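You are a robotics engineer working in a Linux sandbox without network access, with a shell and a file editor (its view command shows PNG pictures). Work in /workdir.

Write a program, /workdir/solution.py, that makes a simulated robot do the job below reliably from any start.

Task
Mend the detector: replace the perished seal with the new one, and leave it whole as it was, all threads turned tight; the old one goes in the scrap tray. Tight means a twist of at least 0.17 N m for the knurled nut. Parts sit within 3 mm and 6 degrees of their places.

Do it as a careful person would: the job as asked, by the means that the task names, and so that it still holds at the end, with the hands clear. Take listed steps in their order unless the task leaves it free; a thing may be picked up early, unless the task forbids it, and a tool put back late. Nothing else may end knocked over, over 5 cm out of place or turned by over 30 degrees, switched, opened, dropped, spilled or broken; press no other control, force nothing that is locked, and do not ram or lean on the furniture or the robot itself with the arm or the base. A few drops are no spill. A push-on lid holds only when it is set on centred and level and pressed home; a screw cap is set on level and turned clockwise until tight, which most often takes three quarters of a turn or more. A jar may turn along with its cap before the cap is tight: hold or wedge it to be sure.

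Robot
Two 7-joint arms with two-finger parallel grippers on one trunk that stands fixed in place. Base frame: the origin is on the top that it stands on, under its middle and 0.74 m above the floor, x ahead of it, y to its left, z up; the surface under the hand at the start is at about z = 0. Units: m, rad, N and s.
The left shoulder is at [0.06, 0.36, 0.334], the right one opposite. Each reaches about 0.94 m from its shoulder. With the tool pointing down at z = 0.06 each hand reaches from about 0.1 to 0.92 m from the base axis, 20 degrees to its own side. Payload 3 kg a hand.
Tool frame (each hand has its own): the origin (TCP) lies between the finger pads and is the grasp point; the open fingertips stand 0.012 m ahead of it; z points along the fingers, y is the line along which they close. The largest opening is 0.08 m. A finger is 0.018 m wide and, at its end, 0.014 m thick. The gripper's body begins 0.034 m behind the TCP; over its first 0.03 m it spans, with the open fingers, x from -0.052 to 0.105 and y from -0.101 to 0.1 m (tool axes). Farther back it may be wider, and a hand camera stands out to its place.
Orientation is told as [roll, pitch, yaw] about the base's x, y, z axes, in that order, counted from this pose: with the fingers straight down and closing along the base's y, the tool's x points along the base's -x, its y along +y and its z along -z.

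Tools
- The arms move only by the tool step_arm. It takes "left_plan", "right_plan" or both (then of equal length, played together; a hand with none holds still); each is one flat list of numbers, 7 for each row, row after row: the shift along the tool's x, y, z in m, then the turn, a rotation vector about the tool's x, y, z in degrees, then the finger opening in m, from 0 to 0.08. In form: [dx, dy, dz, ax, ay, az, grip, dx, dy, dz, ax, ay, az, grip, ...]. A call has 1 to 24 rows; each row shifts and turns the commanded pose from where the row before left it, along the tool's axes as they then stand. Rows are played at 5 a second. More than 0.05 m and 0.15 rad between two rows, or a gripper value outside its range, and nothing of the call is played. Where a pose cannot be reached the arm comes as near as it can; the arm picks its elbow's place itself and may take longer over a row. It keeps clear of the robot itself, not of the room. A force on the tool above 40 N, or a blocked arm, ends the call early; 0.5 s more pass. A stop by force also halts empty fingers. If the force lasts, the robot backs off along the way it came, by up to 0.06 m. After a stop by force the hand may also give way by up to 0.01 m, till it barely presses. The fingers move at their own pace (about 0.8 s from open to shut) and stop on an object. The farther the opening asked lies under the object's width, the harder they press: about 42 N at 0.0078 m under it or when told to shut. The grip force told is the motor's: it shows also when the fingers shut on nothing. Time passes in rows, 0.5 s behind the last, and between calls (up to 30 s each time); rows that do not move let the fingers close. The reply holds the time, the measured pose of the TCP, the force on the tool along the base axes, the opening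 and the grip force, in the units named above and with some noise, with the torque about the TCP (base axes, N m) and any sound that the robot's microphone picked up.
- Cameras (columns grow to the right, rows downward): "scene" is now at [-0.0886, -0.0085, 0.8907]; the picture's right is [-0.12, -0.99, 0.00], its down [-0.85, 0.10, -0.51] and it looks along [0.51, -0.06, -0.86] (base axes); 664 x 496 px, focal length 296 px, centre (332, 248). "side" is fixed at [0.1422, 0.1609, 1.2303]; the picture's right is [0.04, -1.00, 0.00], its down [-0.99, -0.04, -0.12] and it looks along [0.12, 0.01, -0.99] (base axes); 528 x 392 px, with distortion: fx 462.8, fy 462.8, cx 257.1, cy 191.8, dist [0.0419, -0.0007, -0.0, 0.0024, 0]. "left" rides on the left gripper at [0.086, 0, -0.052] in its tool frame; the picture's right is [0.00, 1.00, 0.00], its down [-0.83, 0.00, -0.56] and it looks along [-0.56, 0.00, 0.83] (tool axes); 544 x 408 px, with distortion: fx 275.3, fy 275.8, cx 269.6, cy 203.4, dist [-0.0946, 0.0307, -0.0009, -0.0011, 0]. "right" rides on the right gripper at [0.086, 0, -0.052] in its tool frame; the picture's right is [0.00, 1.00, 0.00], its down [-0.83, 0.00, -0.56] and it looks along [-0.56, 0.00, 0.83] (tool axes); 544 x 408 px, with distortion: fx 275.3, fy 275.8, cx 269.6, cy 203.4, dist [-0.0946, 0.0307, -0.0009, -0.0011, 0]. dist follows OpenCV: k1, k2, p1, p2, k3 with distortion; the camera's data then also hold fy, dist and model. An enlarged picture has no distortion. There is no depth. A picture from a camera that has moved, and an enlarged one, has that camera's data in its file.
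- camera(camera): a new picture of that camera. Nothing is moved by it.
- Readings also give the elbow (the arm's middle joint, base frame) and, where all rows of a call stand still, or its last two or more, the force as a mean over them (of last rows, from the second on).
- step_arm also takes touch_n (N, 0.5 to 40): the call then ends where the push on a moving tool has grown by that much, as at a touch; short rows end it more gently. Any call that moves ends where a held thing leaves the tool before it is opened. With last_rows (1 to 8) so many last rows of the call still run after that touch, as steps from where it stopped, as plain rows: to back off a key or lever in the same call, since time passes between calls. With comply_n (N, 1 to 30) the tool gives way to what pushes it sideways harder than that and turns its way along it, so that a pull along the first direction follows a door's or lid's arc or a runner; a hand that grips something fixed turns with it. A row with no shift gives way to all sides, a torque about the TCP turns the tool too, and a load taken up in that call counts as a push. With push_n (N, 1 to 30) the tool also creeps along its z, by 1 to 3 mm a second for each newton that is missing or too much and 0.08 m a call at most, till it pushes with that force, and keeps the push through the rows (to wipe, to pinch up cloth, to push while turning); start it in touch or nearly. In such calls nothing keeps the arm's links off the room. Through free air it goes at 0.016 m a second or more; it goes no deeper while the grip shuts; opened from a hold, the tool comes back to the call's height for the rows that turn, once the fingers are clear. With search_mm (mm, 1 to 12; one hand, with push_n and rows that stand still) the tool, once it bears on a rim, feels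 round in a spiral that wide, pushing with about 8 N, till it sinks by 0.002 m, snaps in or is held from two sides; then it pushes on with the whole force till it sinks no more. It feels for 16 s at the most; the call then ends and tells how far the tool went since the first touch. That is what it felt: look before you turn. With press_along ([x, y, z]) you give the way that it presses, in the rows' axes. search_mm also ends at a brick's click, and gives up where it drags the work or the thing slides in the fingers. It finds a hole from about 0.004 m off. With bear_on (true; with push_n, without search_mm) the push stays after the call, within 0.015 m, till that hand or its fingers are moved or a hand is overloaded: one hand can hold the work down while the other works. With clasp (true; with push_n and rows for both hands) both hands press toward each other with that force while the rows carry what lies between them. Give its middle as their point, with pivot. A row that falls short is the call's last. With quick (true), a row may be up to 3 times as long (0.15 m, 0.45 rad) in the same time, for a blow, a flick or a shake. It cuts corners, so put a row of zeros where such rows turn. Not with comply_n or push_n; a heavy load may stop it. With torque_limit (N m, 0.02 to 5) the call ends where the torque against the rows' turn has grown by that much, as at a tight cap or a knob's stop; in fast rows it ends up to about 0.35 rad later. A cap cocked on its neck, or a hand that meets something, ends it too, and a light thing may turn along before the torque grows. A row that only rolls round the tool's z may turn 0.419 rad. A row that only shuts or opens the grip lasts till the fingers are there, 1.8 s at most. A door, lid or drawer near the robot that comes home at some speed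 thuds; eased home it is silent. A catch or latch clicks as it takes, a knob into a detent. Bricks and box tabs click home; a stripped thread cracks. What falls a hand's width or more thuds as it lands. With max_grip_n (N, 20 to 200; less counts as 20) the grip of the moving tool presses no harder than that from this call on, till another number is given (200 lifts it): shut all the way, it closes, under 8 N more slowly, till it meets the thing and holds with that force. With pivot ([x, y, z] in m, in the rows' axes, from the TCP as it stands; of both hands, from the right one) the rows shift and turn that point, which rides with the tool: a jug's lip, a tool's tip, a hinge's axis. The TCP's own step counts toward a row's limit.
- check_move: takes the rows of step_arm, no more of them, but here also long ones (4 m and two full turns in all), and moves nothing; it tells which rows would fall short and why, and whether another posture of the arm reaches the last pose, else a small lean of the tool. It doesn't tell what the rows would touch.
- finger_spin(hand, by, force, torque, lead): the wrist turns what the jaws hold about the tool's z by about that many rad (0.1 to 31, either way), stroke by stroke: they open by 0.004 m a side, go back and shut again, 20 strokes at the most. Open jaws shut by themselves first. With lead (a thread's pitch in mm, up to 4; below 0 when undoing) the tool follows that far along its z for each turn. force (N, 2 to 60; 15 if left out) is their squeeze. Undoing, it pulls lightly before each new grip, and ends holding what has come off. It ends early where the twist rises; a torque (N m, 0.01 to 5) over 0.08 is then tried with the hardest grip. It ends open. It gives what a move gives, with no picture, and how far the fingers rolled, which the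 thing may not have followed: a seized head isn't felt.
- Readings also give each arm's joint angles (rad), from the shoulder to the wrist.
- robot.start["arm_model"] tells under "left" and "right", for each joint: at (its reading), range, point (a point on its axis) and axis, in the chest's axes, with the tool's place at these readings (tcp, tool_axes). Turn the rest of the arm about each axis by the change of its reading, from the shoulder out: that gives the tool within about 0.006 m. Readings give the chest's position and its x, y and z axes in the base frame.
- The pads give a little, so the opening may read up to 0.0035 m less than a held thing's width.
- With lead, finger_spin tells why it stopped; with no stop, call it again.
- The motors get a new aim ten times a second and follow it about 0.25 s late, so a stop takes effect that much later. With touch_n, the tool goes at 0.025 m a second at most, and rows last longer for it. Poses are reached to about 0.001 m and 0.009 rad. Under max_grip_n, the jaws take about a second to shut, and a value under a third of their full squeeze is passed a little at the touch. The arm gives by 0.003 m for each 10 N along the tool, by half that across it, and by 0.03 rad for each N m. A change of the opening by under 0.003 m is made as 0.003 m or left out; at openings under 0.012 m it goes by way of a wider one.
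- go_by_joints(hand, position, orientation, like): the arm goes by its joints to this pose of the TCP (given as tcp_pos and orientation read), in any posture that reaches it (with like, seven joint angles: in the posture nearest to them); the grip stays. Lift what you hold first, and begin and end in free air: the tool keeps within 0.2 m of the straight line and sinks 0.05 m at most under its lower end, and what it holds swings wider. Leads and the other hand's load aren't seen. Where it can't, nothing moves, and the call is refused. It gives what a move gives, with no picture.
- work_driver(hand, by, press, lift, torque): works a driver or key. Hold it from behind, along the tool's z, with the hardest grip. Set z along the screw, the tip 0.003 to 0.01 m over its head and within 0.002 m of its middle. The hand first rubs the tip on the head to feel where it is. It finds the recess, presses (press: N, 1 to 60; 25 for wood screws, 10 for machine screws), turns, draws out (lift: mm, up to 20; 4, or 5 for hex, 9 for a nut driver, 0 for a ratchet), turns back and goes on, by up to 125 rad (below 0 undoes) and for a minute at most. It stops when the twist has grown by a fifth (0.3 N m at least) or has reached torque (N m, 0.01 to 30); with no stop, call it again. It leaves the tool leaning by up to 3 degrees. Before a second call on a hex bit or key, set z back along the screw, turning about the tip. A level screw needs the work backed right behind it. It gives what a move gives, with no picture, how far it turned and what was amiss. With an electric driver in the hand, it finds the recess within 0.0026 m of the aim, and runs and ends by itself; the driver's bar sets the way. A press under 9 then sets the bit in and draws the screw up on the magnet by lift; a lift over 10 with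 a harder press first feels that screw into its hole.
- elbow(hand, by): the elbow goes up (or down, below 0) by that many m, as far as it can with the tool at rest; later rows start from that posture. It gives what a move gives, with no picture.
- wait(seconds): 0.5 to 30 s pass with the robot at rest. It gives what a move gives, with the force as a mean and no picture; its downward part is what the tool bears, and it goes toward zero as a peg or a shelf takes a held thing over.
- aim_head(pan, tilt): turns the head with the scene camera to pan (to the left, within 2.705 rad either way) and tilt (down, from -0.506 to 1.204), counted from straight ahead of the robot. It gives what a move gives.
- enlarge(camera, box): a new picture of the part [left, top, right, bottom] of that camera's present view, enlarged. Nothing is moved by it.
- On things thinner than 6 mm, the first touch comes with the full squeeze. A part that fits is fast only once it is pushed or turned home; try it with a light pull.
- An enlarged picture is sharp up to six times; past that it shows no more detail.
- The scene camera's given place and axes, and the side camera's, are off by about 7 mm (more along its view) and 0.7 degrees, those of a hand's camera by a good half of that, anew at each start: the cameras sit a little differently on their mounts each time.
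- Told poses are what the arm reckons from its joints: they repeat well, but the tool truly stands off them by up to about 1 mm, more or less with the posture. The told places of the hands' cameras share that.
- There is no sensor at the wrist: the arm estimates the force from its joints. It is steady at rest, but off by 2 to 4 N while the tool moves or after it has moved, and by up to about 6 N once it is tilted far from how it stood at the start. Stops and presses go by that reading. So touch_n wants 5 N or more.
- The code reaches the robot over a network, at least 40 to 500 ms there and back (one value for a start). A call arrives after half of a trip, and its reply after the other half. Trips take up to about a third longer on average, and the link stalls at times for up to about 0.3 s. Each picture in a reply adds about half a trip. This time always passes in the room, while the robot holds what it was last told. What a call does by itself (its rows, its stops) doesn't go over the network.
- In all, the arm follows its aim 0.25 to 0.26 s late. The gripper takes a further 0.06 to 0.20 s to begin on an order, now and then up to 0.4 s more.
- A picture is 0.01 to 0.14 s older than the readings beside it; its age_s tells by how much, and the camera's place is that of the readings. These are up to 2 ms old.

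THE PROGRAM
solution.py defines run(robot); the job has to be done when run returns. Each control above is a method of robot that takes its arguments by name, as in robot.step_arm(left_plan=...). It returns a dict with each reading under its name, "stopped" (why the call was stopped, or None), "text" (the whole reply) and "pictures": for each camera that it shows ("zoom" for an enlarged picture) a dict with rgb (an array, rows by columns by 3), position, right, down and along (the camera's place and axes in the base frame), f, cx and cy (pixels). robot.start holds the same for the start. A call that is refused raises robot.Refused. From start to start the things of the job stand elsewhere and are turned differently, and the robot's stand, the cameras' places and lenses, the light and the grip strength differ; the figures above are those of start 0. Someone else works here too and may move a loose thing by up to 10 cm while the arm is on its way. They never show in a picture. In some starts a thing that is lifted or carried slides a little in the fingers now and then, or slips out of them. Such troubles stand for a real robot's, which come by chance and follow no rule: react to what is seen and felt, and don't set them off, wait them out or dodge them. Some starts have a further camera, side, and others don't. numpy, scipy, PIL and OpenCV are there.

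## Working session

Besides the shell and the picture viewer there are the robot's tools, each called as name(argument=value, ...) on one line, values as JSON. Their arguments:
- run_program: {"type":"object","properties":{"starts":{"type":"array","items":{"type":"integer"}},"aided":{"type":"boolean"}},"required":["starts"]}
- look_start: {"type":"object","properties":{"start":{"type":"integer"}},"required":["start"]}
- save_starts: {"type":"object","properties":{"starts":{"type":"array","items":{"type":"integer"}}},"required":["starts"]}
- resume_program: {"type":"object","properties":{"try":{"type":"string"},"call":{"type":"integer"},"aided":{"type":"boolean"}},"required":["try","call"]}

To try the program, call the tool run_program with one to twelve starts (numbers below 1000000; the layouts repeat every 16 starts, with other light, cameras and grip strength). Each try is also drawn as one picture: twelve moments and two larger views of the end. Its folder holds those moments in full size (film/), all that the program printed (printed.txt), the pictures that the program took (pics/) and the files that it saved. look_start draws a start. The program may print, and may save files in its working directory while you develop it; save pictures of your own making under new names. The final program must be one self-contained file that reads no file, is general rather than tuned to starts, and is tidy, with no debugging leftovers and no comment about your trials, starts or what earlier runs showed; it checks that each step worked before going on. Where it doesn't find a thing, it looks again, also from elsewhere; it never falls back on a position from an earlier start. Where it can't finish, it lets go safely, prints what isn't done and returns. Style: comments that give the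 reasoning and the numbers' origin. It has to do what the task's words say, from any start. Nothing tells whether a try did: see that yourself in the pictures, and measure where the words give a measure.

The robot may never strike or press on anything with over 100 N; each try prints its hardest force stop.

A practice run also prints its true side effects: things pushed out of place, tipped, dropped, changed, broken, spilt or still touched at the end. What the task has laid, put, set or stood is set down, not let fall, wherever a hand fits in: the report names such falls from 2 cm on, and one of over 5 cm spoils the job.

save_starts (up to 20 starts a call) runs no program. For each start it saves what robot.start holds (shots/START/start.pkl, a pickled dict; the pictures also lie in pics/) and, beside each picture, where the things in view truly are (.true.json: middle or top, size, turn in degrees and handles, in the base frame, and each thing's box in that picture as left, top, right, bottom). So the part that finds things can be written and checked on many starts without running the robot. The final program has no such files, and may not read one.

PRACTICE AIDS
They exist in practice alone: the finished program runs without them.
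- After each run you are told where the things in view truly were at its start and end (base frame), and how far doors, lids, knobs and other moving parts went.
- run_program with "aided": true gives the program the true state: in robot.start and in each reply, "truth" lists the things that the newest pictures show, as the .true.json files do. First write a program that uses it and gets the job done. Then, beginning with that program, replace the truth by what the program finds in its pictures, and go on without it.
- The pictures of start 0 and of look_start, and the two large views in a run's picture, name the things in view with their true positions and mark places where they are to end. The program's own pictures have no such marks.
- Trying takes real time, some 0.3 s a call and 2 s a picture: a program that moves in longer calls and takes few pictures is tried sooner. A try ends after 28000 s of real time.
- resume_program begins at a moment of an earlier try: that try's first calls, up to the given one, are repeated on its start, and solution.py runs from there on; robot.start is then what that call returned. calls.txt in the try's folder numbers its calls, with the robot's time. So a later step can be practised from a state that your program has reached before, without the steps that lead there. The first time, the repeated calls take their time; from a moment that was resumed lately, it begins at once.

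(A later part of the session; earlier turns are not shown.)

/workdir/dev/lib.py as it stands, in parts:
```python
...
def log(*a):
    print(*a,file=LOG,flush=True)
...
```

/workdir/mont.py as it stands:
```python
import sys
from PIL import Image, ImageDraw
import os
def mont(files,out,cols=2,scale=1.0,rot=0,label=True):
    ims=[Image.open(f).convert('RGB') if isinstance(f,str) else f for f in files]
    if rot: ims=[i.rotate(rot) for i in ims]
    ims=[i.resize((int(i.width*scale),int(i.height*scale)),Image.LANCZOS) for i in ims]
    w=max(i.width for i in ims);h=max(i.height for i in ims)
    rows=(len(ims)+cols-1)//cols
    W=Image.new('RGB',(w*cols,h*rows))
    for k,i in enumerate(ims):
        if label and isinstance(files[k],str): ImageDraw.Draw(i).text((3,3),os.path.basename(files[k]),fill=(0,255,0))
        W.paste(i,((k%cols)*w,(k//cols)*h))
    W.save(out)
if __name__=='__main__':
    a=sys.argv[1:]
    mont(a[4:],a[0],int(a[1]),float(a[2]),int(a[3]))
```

View /tmp/m2.png

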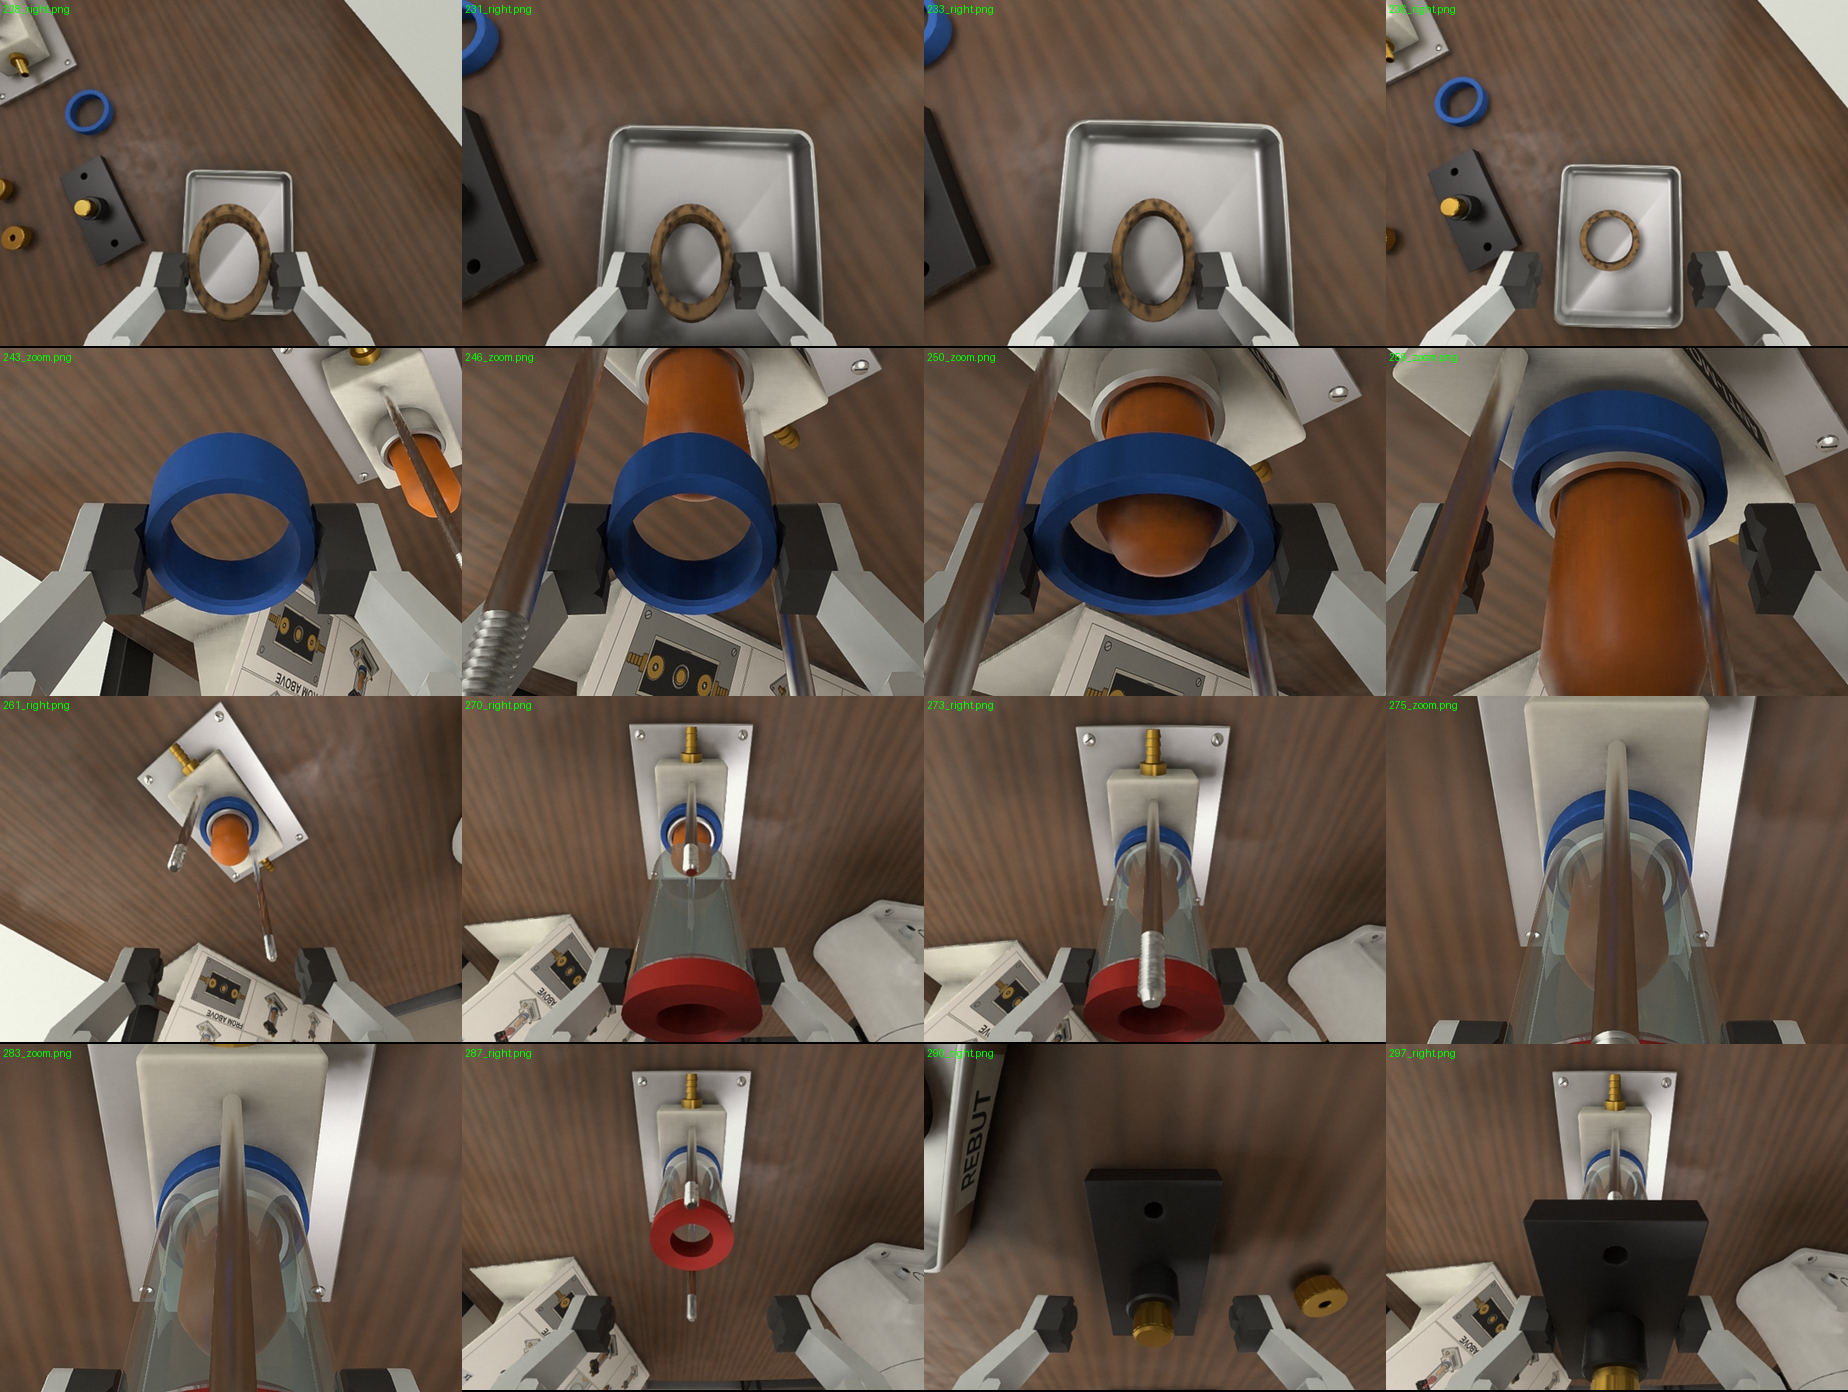

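View /tmp/m3.png

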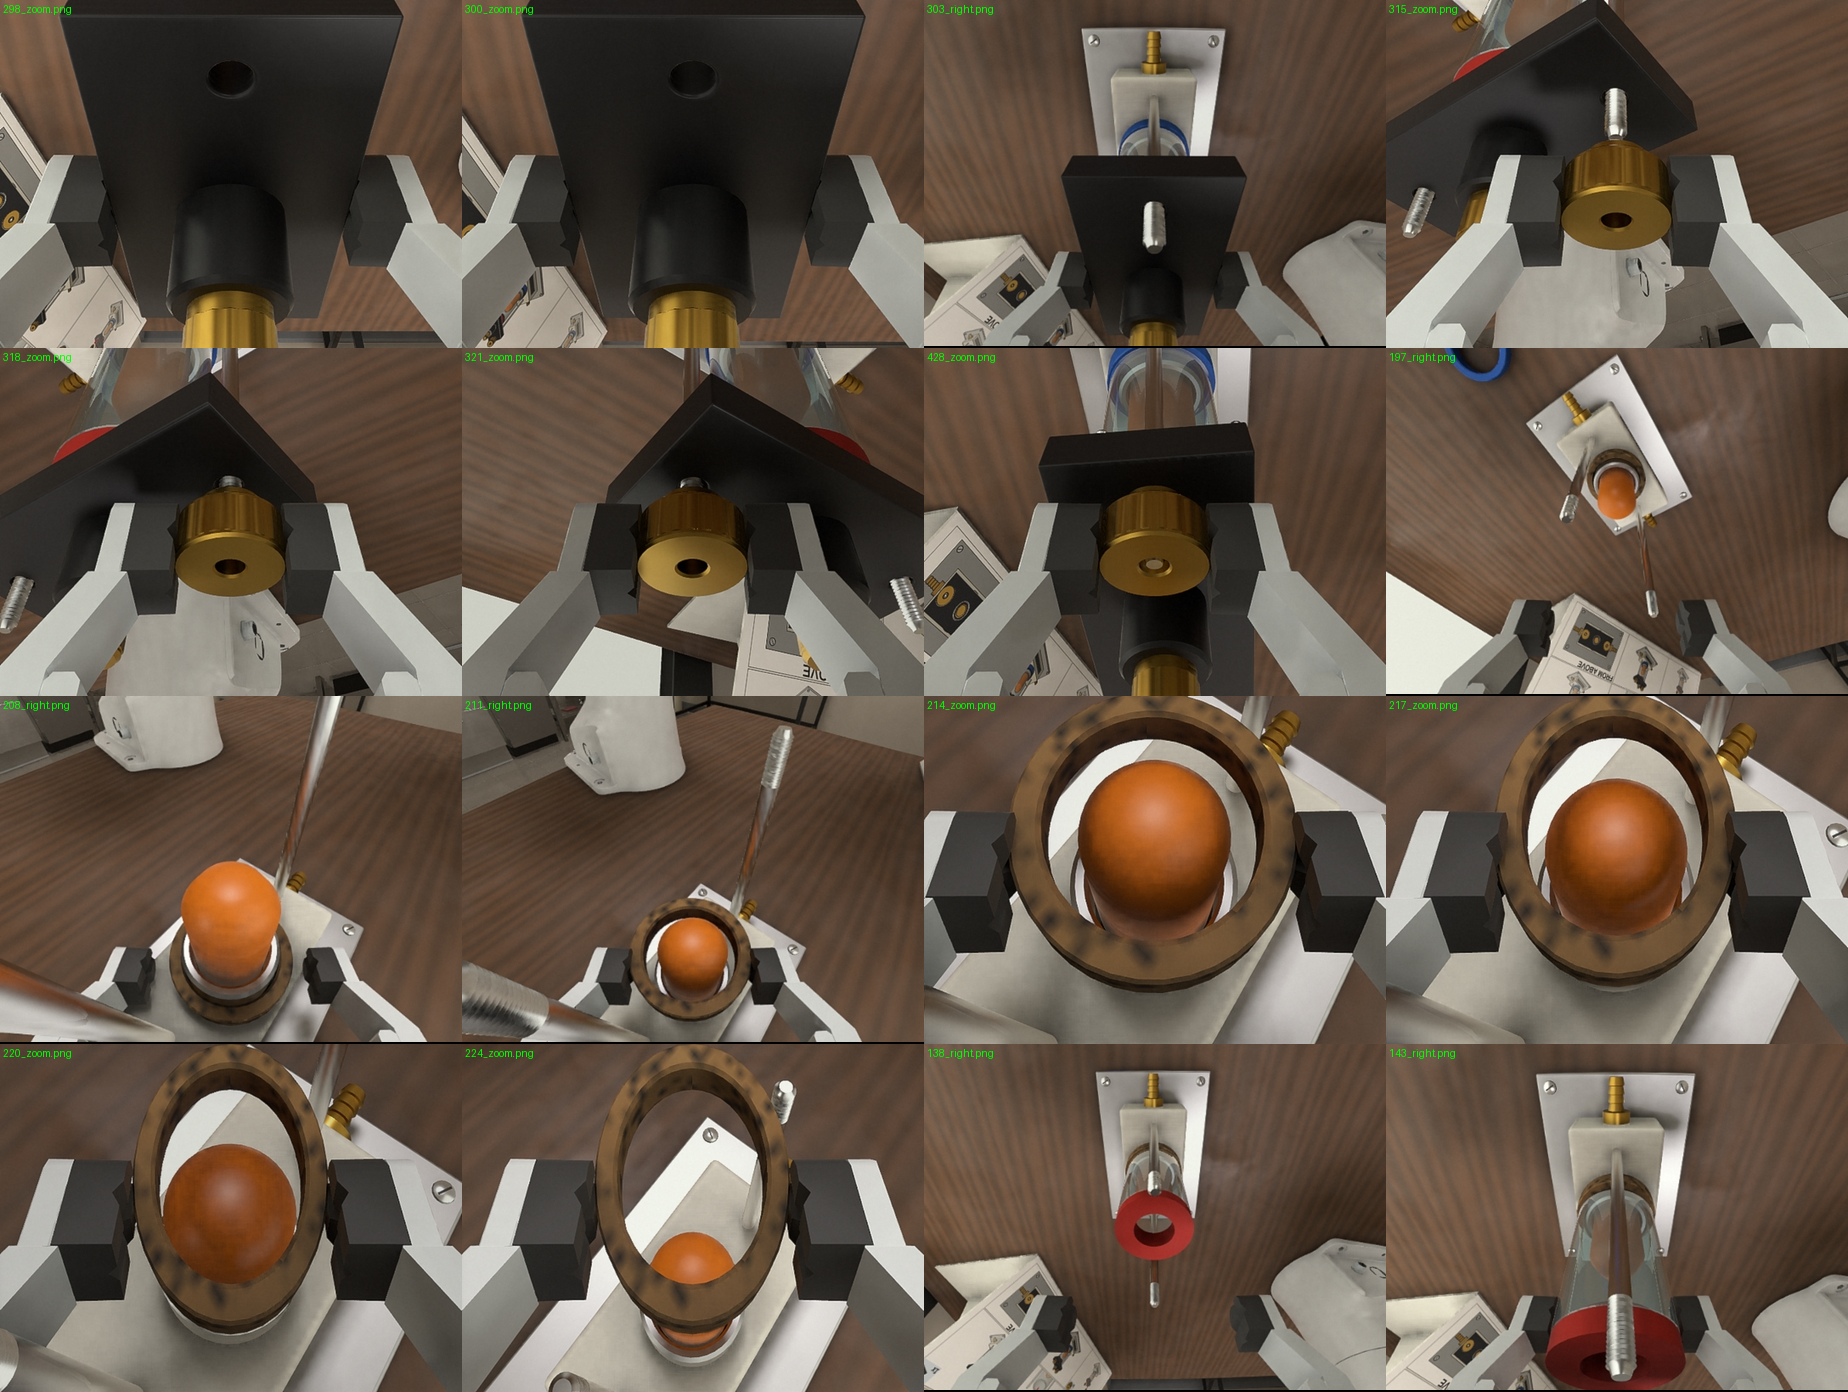

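```bash
cd /workdir && cat runs/018_start0/log.txt | cut -c1-260 | head -40; cat dev/e11.py; head -30 runs/019_start0/log.txt | cut -c1-260
```

```text
. move t=270.6 p=[334.4 139.7 200.8] a=[-0.5 0.2 114.9] e=[-0.6 -0.3 0.8] F=[1.8 0.2 2.4] M=[-0.01 0.22 -0.01] w=55.7 gf=0.0 q=[0.19 0.37 0.91 2.12 -0.41 0.83 -0.66]  
. move t=272.6 p=[334.2 139.7 145.2] a=[-0.5 0.2 114.7] e=[-0.8 -0.3 0.2] F=[0.6 0.5 0.5] M=[-0.09 0.04 0.15] w=55.7 gf=0.0 q=[0.28 0.48 0.80 2.13 -0.53 0.74 -0.57]  
down115 t=275.1 p=[333.6 140.0 123.6] a=[-0.5 0.2 114.7] e=[-1.4 0.0 55.6] F=[0.9 -0.4 0.7] M=[-0.02 0.17 -0.01] w=55.7 gf=0.0 q=[0.29 0.53 0.78 2.12 -0.59 0.71 -0.53] stopped in row 9 (right hand): the force on the tool changed by as much as was asked; the co
wait t=276.2 p=[333.6 140.0 123.6] a=[-0.5 0.2 114.7] e=[0.0 0.0 0.0] F=[0.7 -0.3 0.8] M=[-0.04 0.13 -0.02] w=55.7 gf=0.2 q=[0.29 0.53 0.78 2.12 -0.59 0.71 -0.53]  
. move t=277.6 p=[335.6 139.4 200.6] a=[-0.5 0.2 114.7] e=[0.6 -0.6 0.6] F=[-0.6 -1.0 -0.7] M=[0.04 -0.12 -0.19] w=55.7 gf=0.1 q=[0.18 0.38 0.92 2.12 -0.42 0.83 -0.65]  
. move t=278.4 p=[336.1 139.5 200.7] a=[-0.5 0.2 121.7] e=[1.1 -0.5 0.7] F=[1.6 0.8 0.7] M=[0.00 0.31 -0.06] w=55.7 gf=0.1 q=[0.16 0.39 0.94 2.11 -0.44 0.84 -0.76]  
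. move t=280.4 p=[335.1 139.3 144.9] a=[-0.5 0.2 121.5] e=[0.1 -0.7 -0.1] F=[0.2 -0.3 2.0] M=[-0.02 -0.03 0.04] w=55.7 gf=0.0 q=[0.25 0.49 0.83 2.12 -0.56 0.74 -0.68]  
down122 t=286.9 p=[336.4 139.8 69.7] a=[-0.5 0.2 121.5] e=[1.4 -0.2 1.7] F=[0.7 1.3 0.9] M=[-0.17 0.13 0.16] w=55.7 gf=0.2 q=[0.36 0.65 0.68 2.09 -0.71 0.64 -0.58] stopped in row 2 (right hand): the force on the tool changed by as much as was asked; the comma 
wait t=288.1 p=[336.3 139.8 69.8] a=[-0.5 0.2 121.5] e=[-0.1 0.0 0.1] F=[0.9 1.3 0.7] M=[-0.17 0.15 0.16] w=55.7 gf=0.1 q=[0.36 0.65 0.68 2.09 -0.71 0.64 -0.58]  
. move t=290.1 p=[335.2 139.7 200.2] a=[-0.5 0.2 121.5] e=[0.2 -0.3 0.2] F=[1.4 0.9 -1.2] M=[-0.12 0.17 -0.17] w=55.7 gf=0.2 q=[0.18 0.38 0.92 2.12 -0.42 0.83 -0.76]  
. move t=290.9 p=[334.9 140.1 200.4] a=[-0.5 0.2 128.5] e=[-0.1 0.1 0.4] F=[-0.5 0.2 -0.8] M=[-0.12 -0.01 -0.11] w=55.7 gf=0.1 q=[0.16 0.39 0.94 2.11 -0.44 0.83 -0.87]  
. move t=292.9 p=[334.7 139.6 144.7] a=[-0.4 0.2 128.8] e=[-0.3 -0.4 -0.3] F=[-0.4 0.2 2.0] M=[0.08 0.02 0.23] w=55.7 gf=0.0 q=[0.25 0.50 0.84 2.12 -0.56 0.74 -0.80]  
down129 t=299.5 p=[335.2 139.9 70.0] a=[-0.4 0.2 128.8] e=[0.2 -0.1 2.0] F=[0.6 1.1 1.1] M=[-0.11 0.10 0.19] w=55.7 gf=0.0 q=[0.36 0.65 0.69 2.09 -0.71 0.64 -0.71] stopped in row 2 (right hand): the force on the tool changed by as much as was asked; the comma 
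wait t=300.6 p=[335.2 139.9 70.0] a=[-0.4 0.2 128.8] e=[0.0 0.0 0.0] F=[0.7 1.2 0.8] M=[-0.12 0.09 0.19] w=55.7 gf=0.1 q=[0.36 0.65 0.69 2.09 -0.71 0.64 -0.71]  
. move t=302.6 p=[335.0 139.4 200.5] a=[-0.4 0.2 128.8] e=[0.0 -0.6 0.5] F=[1.0 0.4 -1.1] M=[-0.09 0.08 -0.11] w=55.7 gf=0.1 q=[0.17 0.38 0.93 2.12 -0.42 0.83 -0.89]  
. move t=305.1 p=[335.0 139.6 200.2] a=[-0.1 0.1 57.6] e=[0.0 -0.4 0.2] F=[1.4 -0.1 1.9] M=[-0.04 0.16 -0.03] w=55.7 gf=0.0 q=[0.38 0.31 0.71 2.12 -0.28 0.81 0.26]  
. move t=307.1 p=[334.6 139.9 145.0] a=[-0.1 0.1 57.6] e=[-0.4 -0.1 0.0] F=[1.6 0.4 0.7] M=[0.04 0.18 0.22] w=55.7 gf=0.0 q=[0.43 0.42 0.64 2.13 -0.39 0.70 0.33]  
down58 t=313.7 p=[335.1 139.5 69.7] a=[-0.1 0.0 57.6] e=[0.1 -0.5 1.7] F=[-0.5 0.4 0.7] M=[-0.17 0.01 0.02] w=55.7 gf=0.1 q=[0.51 0.58 0.54 2.11 -0.54 0.58 0.43] stopped in row 2 (right hand): the force on the tool changed by as much as was asked; the comma 
wait t=314.8 p=[335.2 139.5 69.7] a=[-0.1 0.0 57.6] e=[0.1 0.0 0.0] F=[-0.4 0.2 0.5] M=[-0.13 0.02 0.01] w=55.7 gf=0.1 q=[0.51 0.58 0.54 2.11 -0.54 0.58 0.43]  
. move t=316.8 p=[335.2 139.6 200.5] a=[-0.1 0.0 57.6] e=[0.2 -0.4 0.5] F=[0.5 0.8 -0.9] M=[-0.23 0.14 -0.22] w=55.7 gf=0.1 q=[0.37 0.31 0.72 2.12 -0.28 0.81 0.26]  
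   T detector float [335 140 73] y-90 t0; perished seal [335 140 48] y-90 t0
. move t=318.6 p=[369.7 79.8 239.8] a=[-0.4 0.2 19.3] e=[-0.3 -0.2 -0.2] F=[0.4 0.4 -0.3] M=[-0.13 0.26 -0.14] w=67.5 gf=0.2 q=[0.32 0.11 0.65 2.21 -0.09 0.85 0.69]  
tilt t=321.9 p=[343.1 129.5 220.0] a=[-0.4 74.1 -52.3] e=[0.7 -1.0 0.0] F=[-1.8 0.9 3.7] M=[-0.71 -0.16 -0.15] w=67.5 gf=0.1 q=[-0.01 0.45 0.80 2.20 1.26 1.05 0.70]  
above t=323.1 p=[341.9 129.9 194.6] a=[-0.2 73.9 -52.1] e=[-0.5 -0.6 -0.4] F=[-1.5 1.9 4.0] M=[-0.67 -0.24 -0.11] w=67.5 gf=0.1 q=[0.02 0.51 0.77 2.19 1.25 1.02 0.66]  
down t=329.7 p=[341.3 131.2 62.3] a=[-0.2 74.0 -52.1] e=[-1.1 0.7 0.3] F=[-0.4 2.6 4.6] M=[-0.83 -0.07 0.14] w=67.5 gf=0.1 q=[0.13 0.85 0.65 2.06 1.19 0.90 0.48]  
down t=332.2 p=[341.0 131.4 54.2] a=[0.0 74.0 -52.0] e=[-1.4 0.9 4.2] F=[-1.5 0.6 5.0] M=[-0.76 -0.29 -0.10] w=67.5 gf=0.0 q=[0.13 0.87 0.64 2.05 1.19 0.90 0.47] stopped in row 10 (right hand): the force on the tool changed by as much as was asked; the comm 
up t=333.4 p=[340.9 131.5 55.2] a=[-0.2 73.9 -52.1] e=[-0.1 0.1 0.0] F=[-1.5 1.3 3.6] M=[-0.72 -0.16 -0.12] w=67.5 gf=0.1 q=[0.13 0.87 0.64 2.05 1.19 0.90 0.47]  
fwd t=334.8 p=[341.0 131.7 55.0] a=[-0.1 73.9 -52.1] e=[7.4 -9.2 -0.2] F=[-1.0 1.2 2.4] M=[-0.67 -0.15 -0.08] w=67.5 gf=0.0 q=[0.13 0.87 0.64 2.05 1.19 0.90 0.47] stopped in row 4 (right hand): the force on the tool changed by as much as was asked; the comma 
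back t=336.0 p=[341.9 130.0 54.9] a=[-0.1 73.9 -52.1] e=[-0.3 -0.1 -0.1] F=[-2.3 1.6 3.4] M=[-0.67 0.01 -0.17] w=67.5 gf=0.1 q=[0.13 0.87 0.64 2.05 1.18 0.90 0.47]  
   T detector float [335 140 73] y-90 t0; perished seal [335 140 48] y-90 t0
jaws t=337.2 p=[342.6 129.8 54.9] a=[0.0 73.9 -52.0] e=[0.4 -0.3 -0.1] F=[-0.5 1.0 4.5] M=[-0.85 -0.06 -0.28] w=51.2 gf=42.1 q=[0.13 0.87 0.64 2.05 1.18 0.90 0.47]  
lift t=339.8 p=[341.7 130.0 91.7] a=[-0.1 73.9 -52.0] e=[-0.5 -0.1 0.7] F=[-2.4 1.1 2.0] M=[-0.61 -0.03 -0.26] w=51.2 gf=41.8 q=[0.10 0.78 0.68 2.10 1.20 0.92 0.52]  
   T detector float [335 140 73] y-90 t0; perished seal [334 140 85] y-93 t1
lift t=341.1 p=[342.0 130.6 97.1] a=[-0.1 73.9 -52.1] e=[-0.2 0.5 1.1] F=[-2.9 1.6 1.7] M=[-0.55 -0.05 -0.43] w=51.2 gf=42.2 q=[0.10 0.76 0.68 2.11 1.20 0.93 0.52]  
lift t=342.3 p=[342.4 130.1 102.0] a=[-0.1 73.9 -52.1] e=[0.2 -0.0 1.0] F=[-1.5 1.8 2.6] M=[-0.70 -0.02 -0.26] w=51.2 gf=41.5 q=[0.10 0.75 0.68 2.11 1.20 0.93 0.53]  
   T detector float [335 140 73] y-90 t0; perished seal [334 141 95] y-93 t1
lift t=343.7 p=[342.6 130.3 107.2] a=[-0.2 73.9 -52.2] e=[0.4 0.2 1.2] F=[-1.8 1.6 2.2] M=[-0.85 -0.16 -0.29] w=51.2 gf=42.2 q=[0.09 0.74 0.69 2.12 1.21 0.93 0.54]  
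lift t=344.9 p=[342.6 129.8 112.2] a=[-0.2 73.9 -52.2] e=[0.4 -0.3 1.2] F=[-2.7 1.6 3.0] M=[-0.83 -0.24 -0.27] w=39.0 gf=15.4 q=[0.09 0.72 0.69 2.12 1.21 0.94 0.55]  
   T detector float [335 140 73] y-90 t0; perished seal [334 141 104] y-96 t0
lift t=346.2 p=[342.6 129.8 117.0] a=[-0.1 73.9 -52.1] e=[0.4 -0.3 1.0] F=[-2.3 1.4 3.0] M=[-0.82 -0.11 -0.24] w=36.3 gf=3.2 q=[0.08 0.71 0.70 2.13 1.21 0.94 0.55]  
def run(robot):
    A=Arm(robot,'right',0.056)
    C=V(0.335,0.14,0); N=['perished seal','detector float']
    for yaw in (115,122,129,58):
        A.move(C+V(0,0,0.20),yaw=yaw)
        A.move(C+V(0,0,0.145),step=0.01,hold=1)
        A.move(C+V(0,0,0.068),step=0.003,touch_n=6,tag=f'down{yaw}')
        A.wait()
        A.move(C+V(0,0,0.20),step=0.02)
    truth(robot,'right',names=N)
    D=np.radians(128); d=V(np.cos(D),np.sin(D),0)
    A.move(V(0.37,0.08,0.24),yaw=20,grip=0.068)
    A.move(C-0.012*d+V(0,0,0.22),yaw=-52,pitch=74,tag='tilt')
    A.move(C-0.012*d+V(0,0,0.195),hold=2,tag='above')
    A.move(C-0.012*d+V(0,0,0.062),step=0.005,touch_n=6,tag='down')
    A.move(C-0.012*d+V(0,0,0.050),step=0.001,touch_n=5,tag='down')
    A.by([0,0,0.001],hold=2,tag='up')
    A.by(d*0.012,step=0.001,touch_n=5,tag='fwd')
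    A.by(-0.002*d,hold=2,tag='back')
    truth(robot,'right',names=N)
    A.jaws(0.036)
    A.by([0,0,0.036],step=0.004,tag='lift')
    truth(robot,'right',names=N)
    for k in range(6):
        A.by([0,0,0.005],step=0.002,tag='lift')
        if k%2: truth(robot,'right',names=N,box=[160,240,380,405])
    A.move(V(*A.p[:2],0.20),step=0.01,tag='lift')
    A.wait(3)
    truth(robot,'right',names=N,box=[160,240,380,405])
. move t=354.4 p=[342.6 129.4 220.2] a=[-0.3 73.9 -52.3] e=[0.2 -0.3 -0.6] F=[-1.6 1.1 2.7] M=[-0.62 -0.27 -0.32] w=36.3 gf=3.5 q=[-0.00 0.44 0.79 2.20 1.26 1.05 0.70]  
over t=358.4 p=[448.7 -230.6 159.3] a=[-0.2 45.1 -120.3] e=[-0.3 -0.6 -0.7] F=[1.7 0.9 0.6] M=[-0.36 0.25 0.18] w=36.3 gf=3.0 q=[-0.32 -0.12 0.56 2.77 1.80 0.61 0.71]  
   T detector float [335 140 73] y-90 t0; seal [379 -17 6] y-127 t0; perished seal [453 -224 143] y-169 t29
. move t=360.3 p=[448.0 -229.6 58.9] a=[-0.1 45.1 -120.3] e=[-1.0 0.4 -1.1] F=[1.4 -0.1 0.6] M=[-0.35 0.12 0.21] w=36.3 gf=3.3 q=[-0.36 0.31 0.55 2.63 2.08 0.52 0.19]  
down t=362.9 p=[448.0 -229.3 39.4] a=[-0.2 45.1 -120.3] e=[-1.0 0.7 -0.6] F=[2.3 0.8 1.5] M=[-0.45 0.34 0.18] w=36.3 gf=3.2 q=[-0.34 0.38 0.51 2.60 2.12 0.52 0.11]  
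   T detector float [335 140 73] y-90 t0; seal [379 -17 6] y-127 t0; perished seal [453 -223 23] y-169 t29
down t=364.6 p=[448.4 -229.5 31.9] a=[-0.2 45.1 -120.3] e=[-0.6 0.5 -0.1] F=[2.7 -0.2 1.9] M=[-0.33 0.41 0.45] w=36.3 gf=3.2 q=[-0.34 0.41 0.50 2.58 2.14 0.52 0.08]  
   T detector float [335 140 73] y-90 t0; seal [379 -17 6] y-127 t0; perished seal [453 -222 17] y-166 t15
jaws t=366.0 p=[448.5 -229.7 31.4] a=[-0.2 45.1 -120.3] e=[-0.5 0.3 -0.6] F=[2.9 -0.2 1.0] M=[-0.31 0.40 0.29] w=66.2 gf=0.1 q=[-0.34 0.41 0.50 2.58 2.14 0.52 0.08]  
. move t=367.2 p=[448.3 -229.5 131.9] a=[-0.3 45.0 -120.4] e=[-0.7 0.5 -0.1] F=[2.9 -0.8 1.0] M=[-0.36 0.30 0.03] w=66.2 gf=0.1 q=[-0.37 -0.01 0.61 2.74 1.89 0.57 0.57]  
   T detector float [335 140 73] y-90 t0; seal [379 -17 6] y-127 t0; perished seal [448 -221 10] y-165 t0
. move t=372.8 p=[379.2 -16.4 150.5] a=[0.1 0.0 60.1] e=[0.2 0.6 0.5] F=[1.3 0.2 0.8] M=[-0.03 0.03 -0.02] w=66.2 gf=0.0 q=[-0.09 0.14 0.89 2.50 -0.20 0.56 -0.08]  
. move t=374.3 p=[378.6 -15.9 29.7] a=[0.2 0.0 59.8] e=[-0.4 1.1 -0.3] F=[0.6 0.7 0.1] M=[-0.15 0.07 0.00] w=66.2 gf=0.1 q=[0.22 0.50 0.49 2.42 -0.71 0.35 0.29]  
. move t=375.7 p=[378.6 -16.7 14.9] a=[0.1 0.0 59.9] e=[-0.4 0.3 0.4] F=[0.2 -0.9 -0.1] M=[0.01 0.00 0.09] w=66.2 gf=0.1 q=[0.26 0.54 0.44 2.40 -0.75 0.33 0.32]  
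grip t=377.9 p=[378.3 -16.7 14.9] a=[0.1 -0.1 59.9] e=[-0.7 0.3 0.4] F=[-1.0 -0.3 -0.1] M=[0.00 -0.02 0.02] w=37.6 gf=3.4 q=[0.26 0.54 0.44 2.40 -0.75 0.32 0.33]  
up t=380.5 p=[379.0 -16.7 200.8] a=[0.2 -0.2 59.9] e=[0.0 0.3 0.8] F=[-0.2 0.3 -0.4] M=[-0.11 -0.10 -0.05] w=37.6 gf=3.1 q=[-0.10 -0.05 0.93 2.48 0.07 0.69 -0.27]  
   T detector float [335 140 73] y-90 t0; seal [380 -17 192] y-129 t0; perished seal [448 -221 10] y-165 t0
over t=383.1 p=[336.1 139.6 202.1] a=[0.2 0.0 53.1] e=[1.1 -0.4 2.1] F=[1.5 0.9 -0.2] M=[-0.16 0.19 -0.12] w=37.6 gf=2.6 q=[0.19 0.37 0.90 2.11 -0.39 0.83 0.41]  
down t=385.2 p=[335.4 139.6 126.5] a=[0.2 0.0 53.0] e=[0.4 -0.4 1.5] F=[1.2 0.5 0.6] M=[-0.12 0.03 0.17] w=37.6 gf=2.9 q=[0.31 0.52 0.76 2.12 -0.55 0.71 0.51]  
   T detector float [335 140 73] y-90 t0; seal [336 140 118] y-135 t0; perished seal [448 -221 10] y-165 t0
down t=387.4 p=[335.4 140.0 113.7] a=[0.2 0.0 53.0] e=[0.4 0.0 1.7] F=[0.5 0.6 1.4] M=[0.04 0.05 0.01] w=37.6 gf=2.8 q=[0.33 0.54 0.74 2.12 -0.57 0.69 0.52]  
   T detector float [335 140 73] y-90 t0; seal [336 140 105] y-135 t0; perished seal [448 -221 10] y-165 t0
down t=389.6 p=[335.6 139.8 105.4] a=[0.3 0.1 53.0] e=[0.6 -0.2 1.4] F=[0.7 0.2 1.5] M=[-0.03 0.18 0.25] w=52.5 gf=42.1 q=[0.34 0.56 0.72 2.11 -0.59 0.68 0.53]  
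   T detector float [335 140 73] y-90 t0; seal [337 140 97] y-135 t0; perished seal [448 -221 10] y-165 t0
down t=391.2 p=[335.9 139.8 97.0] a=[0.3 0.0 53.0] e=[0.9 -0.2 1.0] F=[0.1 -0.3 2.7] M=[-0.05 0.04 0.04] w=52.5 gf=42.6 q=[0.35 0.58 0.70 2.11 -0.60 0.66 0.54]  
   T detector float [335 140 73] y-90 t0; seal [337 140 88] y-135 t0; perished seal [448 -221 10] y-165 t0
down t=393.1 p=[335.4 139.9 86.1] a=[0.2 0.1 53.0] e=[0.4 -0.1 1.1] F=[0.1 -1.2 2.4] M=[0.01 0.12 0.12] w=52.5 gf=41.8 q=[0.37 0.60 0.68 2.11 -0.62 0.65 0.56]  
   T detector float [335 140 73] y-90 t0; seal [336 140 77] y-135 t0; perished seal [448 -221 10] y-165 t0
down t=395.3 p=[335.2 140.0 75.0] a=[0.3 0.1 53.0] e=[0.2 0.0 2.0] F=[0.6 -0.2 3.6] M=[-0.09 0.03 0.05] w=52.5 gf=41.9 q=[0.39 0.62 0.66 2.10 -0.64 0.63 0.57]  
   T detector float [335 140 73] y-90 t0; seal [336 140 66] y-136 t0; perished seal [448 -221 10] y-165 t0
```

```bash
cd /workdir && python3 - <<'E'
import pickle,numpy as np,cv2
from mont import mont
from PIL import Image
ims=[]
for n in range(36):
    d=pickle.load(open(f'shots/{n}/start.pkl','rb'))
    o=[]
    for c in ('scene','right'):
        p=d['pictures'][c]; rgb=p['rgb'].astype(float)+2
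        a=np.log(rgb[...,0]/rgb[...,1]); b=np.log(rgb[...,1]/rgb[...,2])
        m=(a>0.15)&(a<0.6)&(b>0.1)&(b<0.7)&(rgb[...,1]<110)
        o.append(f"{c} f={p['f']:.0f} wood={np.median(rgb[m],0)} a={np.median(a[m]):.2f}±{a[m].std():.2f} b={np.median(b[m]):.2f}±{b[m].std():.2f}")
    print(n,*o,d['right_tcp_pos'],d['left_tcp_pos'],d['head pan, tilt'],np.round(d['pictures']['scene']['position'],2))
    if n<16: ims.append(Image.fromarray(d['pictures']['scene']['rgb']))
mont(ims,'/tmp/m.png',4,0.75)
E
```

```text
0 scene f=296 wood=[81. 60. 49.] a=0.29±0.03 b=0.22±0.04 right f=275 wood=[74. 58. 45.] a=0.26±0.03 b=0.25±0.04 [0.5228, -0.0899, 0.3904] [0.4457, 0.2809, 0.4377] [-0.119, 1.03] [-0.09 -0.01  0.89]
1 scene f=315 wood=[93. 70. 55.] a=0.29±0.06 b=0.24±0.08 right f=275 wood=[84. 65. 50.] a=0.26±0.03 b=0.25±0.04 [0.5528, -0.0907, 0.3382] [0.4189, 0.3557, 0.3561] [-0.232, 1.175] [-0.1  -0.01  0.88]
2 scene f=266 wood=[90. 68. 55.] a=0.27±0.04 b=0.21±0.08 right f=275 wood=[90. 68. 56.] a=0.28±0.04 b=0.20±0.05 [0.5602, 0.1137, 0.3471] [0.3637, 0.5646, 0.4199] [-0.122, 1.108] [-0.09 -0.01  0.89]
3 scene f=308 wood=[92. 74. 63.] a=0.21±0.03 b=0.16±0.04 right f=275 wood=[89. 70. 57.] a=0.24±0.03 b=0.20±0.03 [0.5059, -0.1271, 0.3978] [0.4459, 0.2848, 0.38] [-0.124, 1.155] [-0.1  -0.01  0.88]
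4 scene f=250 wood=[71. 54. 41.] a=0.28±0.04 b=0.27±0.08 right f=275 wood=[68. 51. 42.] a=0.28±0.03 b=0.20±0.05 [0.6015, -0.0338, 0.3609] [0.4172, 0.3841, 0.3462] [-0.038, 1.105] [-0.09 -0.    0.89]
5 scene f=272 wood=[84. 64. 50.] a=0.27±0.04 b=0.24±0.06 right f=275 wood=[70. 54. 43.] a=0.26±0.03 b=0.22±0.04 [0.5526, -0.0121, 0.3459] [0.3878, 0.3494, 0.388] [0.105, 1.07] [-0.09  0.01  0.89]
6 scene f=302 wood=[94. 71. 58.] a=0.24±0.09 b=0.21±0.07 right f=275 wood=[98. 75. 61.] a=0.27±0.03 b=0.20±0.03 [0.5946, -0.1352, 0.3688] [0.4848, 0.4177, 0.3683] [0.005, 1.065] [-0.09  0.    0.89]
7 scene f=297 wood=[104.  78.  65.] a=0.28±0.04 b=0.19±0.05 right f=275 wood=[101.  77.  63.] a=0.28±0.03 b=0.21±0.04 [0.6287, -0.1555, 0.3808] [0.5419, 0.4037, 0.3633] [-0.014, 1.016] [-0.09 -0.    0.89]
8 scene f=288 wood=[78. 62. 51.] a=0.23±0.04 b=0.18±0.08 right f=275 wood=[78. 62. 53.] a=0.23±0.03 b=0.16±0.04 [0.5356, 0.0419, 0.3866] [0.4576, 0.4445, 0.4168] [-0.106, 1.164] [-0.1  -0.01  0.88]
9 scene f=287 wood=[103.  80.  66.] a=0.25±0.03 b=0.18±0.06 right f=275 wood=[78. 62. 50.] a=0.24±0.03 b=0.19±0.05 [0.4773, 0.0863, 0.3506] [0.3864, 0.5495, 0.4115] [-0.19, 1.25] [-0.11 -0.01  0.88]
10 scene f=260 wood=[71. 56. 46.] a=0.24±0.04 b=0.18±0.06 right f=275 wood=[65. 51. 41.] a=0.24±0.03 b=0.20±0.05 [0.5518, -0.1136, 0.4193] [0.4852, 0.3114, 0.3583] [-0.164, 1.051] [-0.09 -0.01  0.89]
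11 scene f=310 wood=[79. 59. 45.] a=0.29±0.06 b=0.26±0.07 right f=275 wood=[82. 56. 43.] a=0.37±0.06 b=0.25±0.06 [0.4838, -0.0358, 0.4352] [0.4246, 0.4625, 0.4411] [-0.005, 1.129] [-0.1  -0.    0.88]
12 scene f=280 wood=[78. 63. 53.] a=0.21±0.03 b=0.18±0.05 right f=275 wood=[74. 61. 51.] a=0.20±0.03 b=0.18±0.05 [0.4804, -0.0727, 0.415] [0.4892, 0.3393, 0.4078] [0.012, 1.131] [-0.1   0.    0.88]
13 scene f=334 wood=[78. 58. 45.] a=0.28±0.05 b=0.26±0.07 right f=275 wood=[49. 38. 30.] a=0.24±0.05 b=0.24±0.07 [0.4936, -0.1603, 0.3656] [0.5406, 0.3988, 0.3914] [-0.147, 1.22] [-0.1  -0.01  0.88]
14 scene f=254 wood=[74. 58. 49.] a=0.23±0.03 b=0.15±0.06 right f=275 wood=[85. 66. 56.] a=0.25±0.03 b=0.15±0.04 [0.4853, 0.0121, 0.3928] [0.4202, 0.5242, 0.3653] [-0.23, 1.094] [-0.09 -0.02  0.89]
15 scene f=281 wood=[80. 62. 50.] a=0.25±0.04 b=0.20±0.06 right f=275 wood=[85. 67. 55.] a=0.23±0.03 b=0.19±0.04 [0.4821, -0.0561, 0.3662] [0.4289, 0.3068, 0.4131] [-0.225, 1.143] [-0.1  -0.01  0.88]
16 scene f=278 wood=[78. 61. 52.] a=0.25±0.03 b=0.15±0.05 right f=275 wood=[76. 58. 49.] a=0.26±0.03 b=0.17±0.04 [0.4796, -0.0753, 0.427] [0.4336, 0.3544, 0.3436] [0.012, 1.038] [-0.09  0.    0.89]
17 scene f=293 wood=[85. 69. 58.] a=0.22±0.03 b=0.18±0.05 right f=275 wood=[89. 72. 60.] a=0.21±0.03 b=0.19±0.05 [0.4824, -0.0538, 0.3802] [0.4444, 0.3255, 0.4134] [0.066, 1.059] [-0.09  0.    0.89]
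18 scene f=341 wood=[96. 72. 56.] a=0.29±0.04 b=0.25±0.06 right f=275 wood=[89. 67. 52.] a=0.30±0.04 b=0.26±0.05 [0.5164, 0.071, 0.4063] [0.4143, 0.529, 0.3584] [0.138, 1.164] [-0.1   0.01  0.88]
19 scene f=342 wood=[90. 66. 52.] a=0.33±0.07 b=0.23±0.07 right f=275 wood=[92. 71. 56.] a=0.27±0.03 b=0.23±0.04 [0.6016, -0.1294, 0.4417] [0.5763, 0.3586, 0.3351] [-0.131, 1.201] [-0.1  -0.01  0.88]
20 scene f=306 wood=[83. 63. 51.] a=0.30±0.08 b=0.22±0.07 right f=275 wood=[87. 66. 53.] a=0.26±0.04 b=0.21±0.05 [0.5587, -0.0394, 0.3749] [0.4445, 0.2943, 0.3387] [-0.023, 1.068] [-0.09 -0.    0.89]
21 scene f=313 wood=[104.  79.  65.] a=0.27±0.04 b=0.20±0.05 right f=275 wood=[99. 78. 64.] a=0.24±0.03 b=0.19±0.03 [0.5623, -0.0912, 0.3582] [0.4936, 0.4779, 0.3502] [0.168, 1.141] [-0.1   0.01  0.88]
22 scene f=336 wood=[78. 59. 47.] a=0.27±0.03 b=0.23±0.05 right f=275 wood=[79. 62. 50.] a=0.24±0.03 b=0.20±0.04 [0.5764, -0.1626, 0.3674] [0.44, 0.3496, 0.4309] [-0.143, 1.042] [-0.09 -0.01  0.89]
23 scene f=285 wood=[76. 63. 54.] a=0.19±0.02 b=0.15±0.05 right f=275 wood=[94. 70. 56.] a=0.29±0.03 b=0.22±0.04 [0.6178, -0.1939, 0.4017] [0.5174, 0.4053, 0.3768] [-0.065, 1.021] [-0.09 -0.    0.89]
24 scene f=267 wood=[86. 66. 49.] a=0.27±0.03 b=0.29±0.06 right f=275 wood=[80. 60. 45.] a=0.30±0.04 b=0.28±0.06 [0.4843, 0.0248, 0.3837] [0.4639, 0.4657, 0.4327] [0.113, 1.166] [-0.1   0.01  0.88]
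25 scene f=305 wood=[91. 71. 58.] a=0.24±0.03 b=0.20±0.07 right f=275 wood=[86. 68. 56.] a=0.23±0.03 b=0.20±0.04 [0.4837, 0.0352, 0.3927] [0.3992, 0.5404, 0.3844] [-0.223, 1.25] [-0.11 -0.01  0.88]
26 scene f=271 wood=[89. 70. 60.] a=0.23±0.03 b=0.16±0.04 right f=275 wood=[68. 53. 43.] a=0.26±0.03 b=0.19±0.05 [0.5188, -0.0703, 0.3937] [0.4912, 0.3944, 0.3568] [-0.26, 1.082] [-0.09 -0.02  0.89]
27 scene f=254 wood=[83. 65. 51.] a=0.25±0.03 b=0.25±0.05 right f=275 wood=[95. 73. 58.] a=0.26±0.03 b=0.24±0.04 [0.5317, -0.0554, 0.3561] [0.4166, 0.4053, 0.4066] [0.117, 1.07] [-0.09  0.01  0.89]
28 scene f=328 wood=[94. 72. 59.] a=0.27±0.03 b=0.20±0.05 right f=275 wood=[94. 74. 61.] a=0.25±0.03 b=0.18±0.04 [0.6124, -0.106, 0.357] [0.5217, 0.3488, 0.3954] [-0.119, 1.061] [-0.09 -0.01  0.89]
29 scene f=259 wood=[78. 58. 46.] a=0.28±0.05 b=0.23±0.07 right f=275 wood=[68. 53. 43.] a=0.26±0.04 b=0.19±0.05 [0.473, -0.1093, 0.3725] [0.4876, 0.3457, 0.3721] [0.159, 1.225] [-0.1   0.01  0.88]
30 scene f=261 wood=[92. 73. 59.] a=0.24±0.04 b=0.20±0.08 right f=275 wood=[75. 61. 50.] a=0.22±0.04 b=0.20±0.05 [0.5501, 0.1031, 0.3615] [0.4744, 0.4932, 0.4293] [-0.194, 1.115] [-0.1  -0.01  0.88]
31 scene f=303 wood=[99. 77. 63.] a=0.25±0.08 b=0.20±0.07 right f=275 wood=[119.  88.  69.] a=0.29±0.03 b=0.22±0.04 [0.5716, -0.1277, 0.3399] [0.502, 0.4464, 0.3441] [0.068, 1.159] [-0.1   0.    0.88]
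32 scene f=256 wood=[69. 52. 42.] a=0.28±0.03 b=0.21±0.06 right f=275 wood=[75. 56. 44.] a=0.29±0.03 b=0.24±0.04 [0.5857, -0.1778, 0.3321] [0.4511, 0.3471, 0.3759] [-0.178, 1.056] [-0.09 -0.01  0.89]
33 scene f=329 wood=[89. 69. 57.] a=0.26±0.03 b=0.19±0.04 right f=275 wood=[75. 55. 44.] a=0.30±0.03 b=0.23±0.05 [0.4843, -0.0239, 0.3979] [0.5409, 0.4081, 0.3714] [-0.197, 1.101] [-0.09 -0.01  0.89]
34 scene f=341 wood=[96. 80. 66.] a=0.19±0.02 b=0.18±0.04 right f=275 wood=[100.  79.  62.] a=0.25±0.03 b=0.24±0.03 [0.4832, 0.0428, 0.3616] [0.3811, 0.5707, 0.4419] [-0.089, 1.206] [-0.1  -0.01  0.88]
35 scene f=305 wood=[80. 58. 47.] a=0.33±0.06 b=0.20±0.06 right f=275 wood=[110.  83.  68.] a=0.29±0.03 b=0.19±0.03 [0.4816, -0.0577, 0.4152] [0.591, 0.3538, 0.3524] [0.093, 1.14] [-0.1   0.01  0.88]
```

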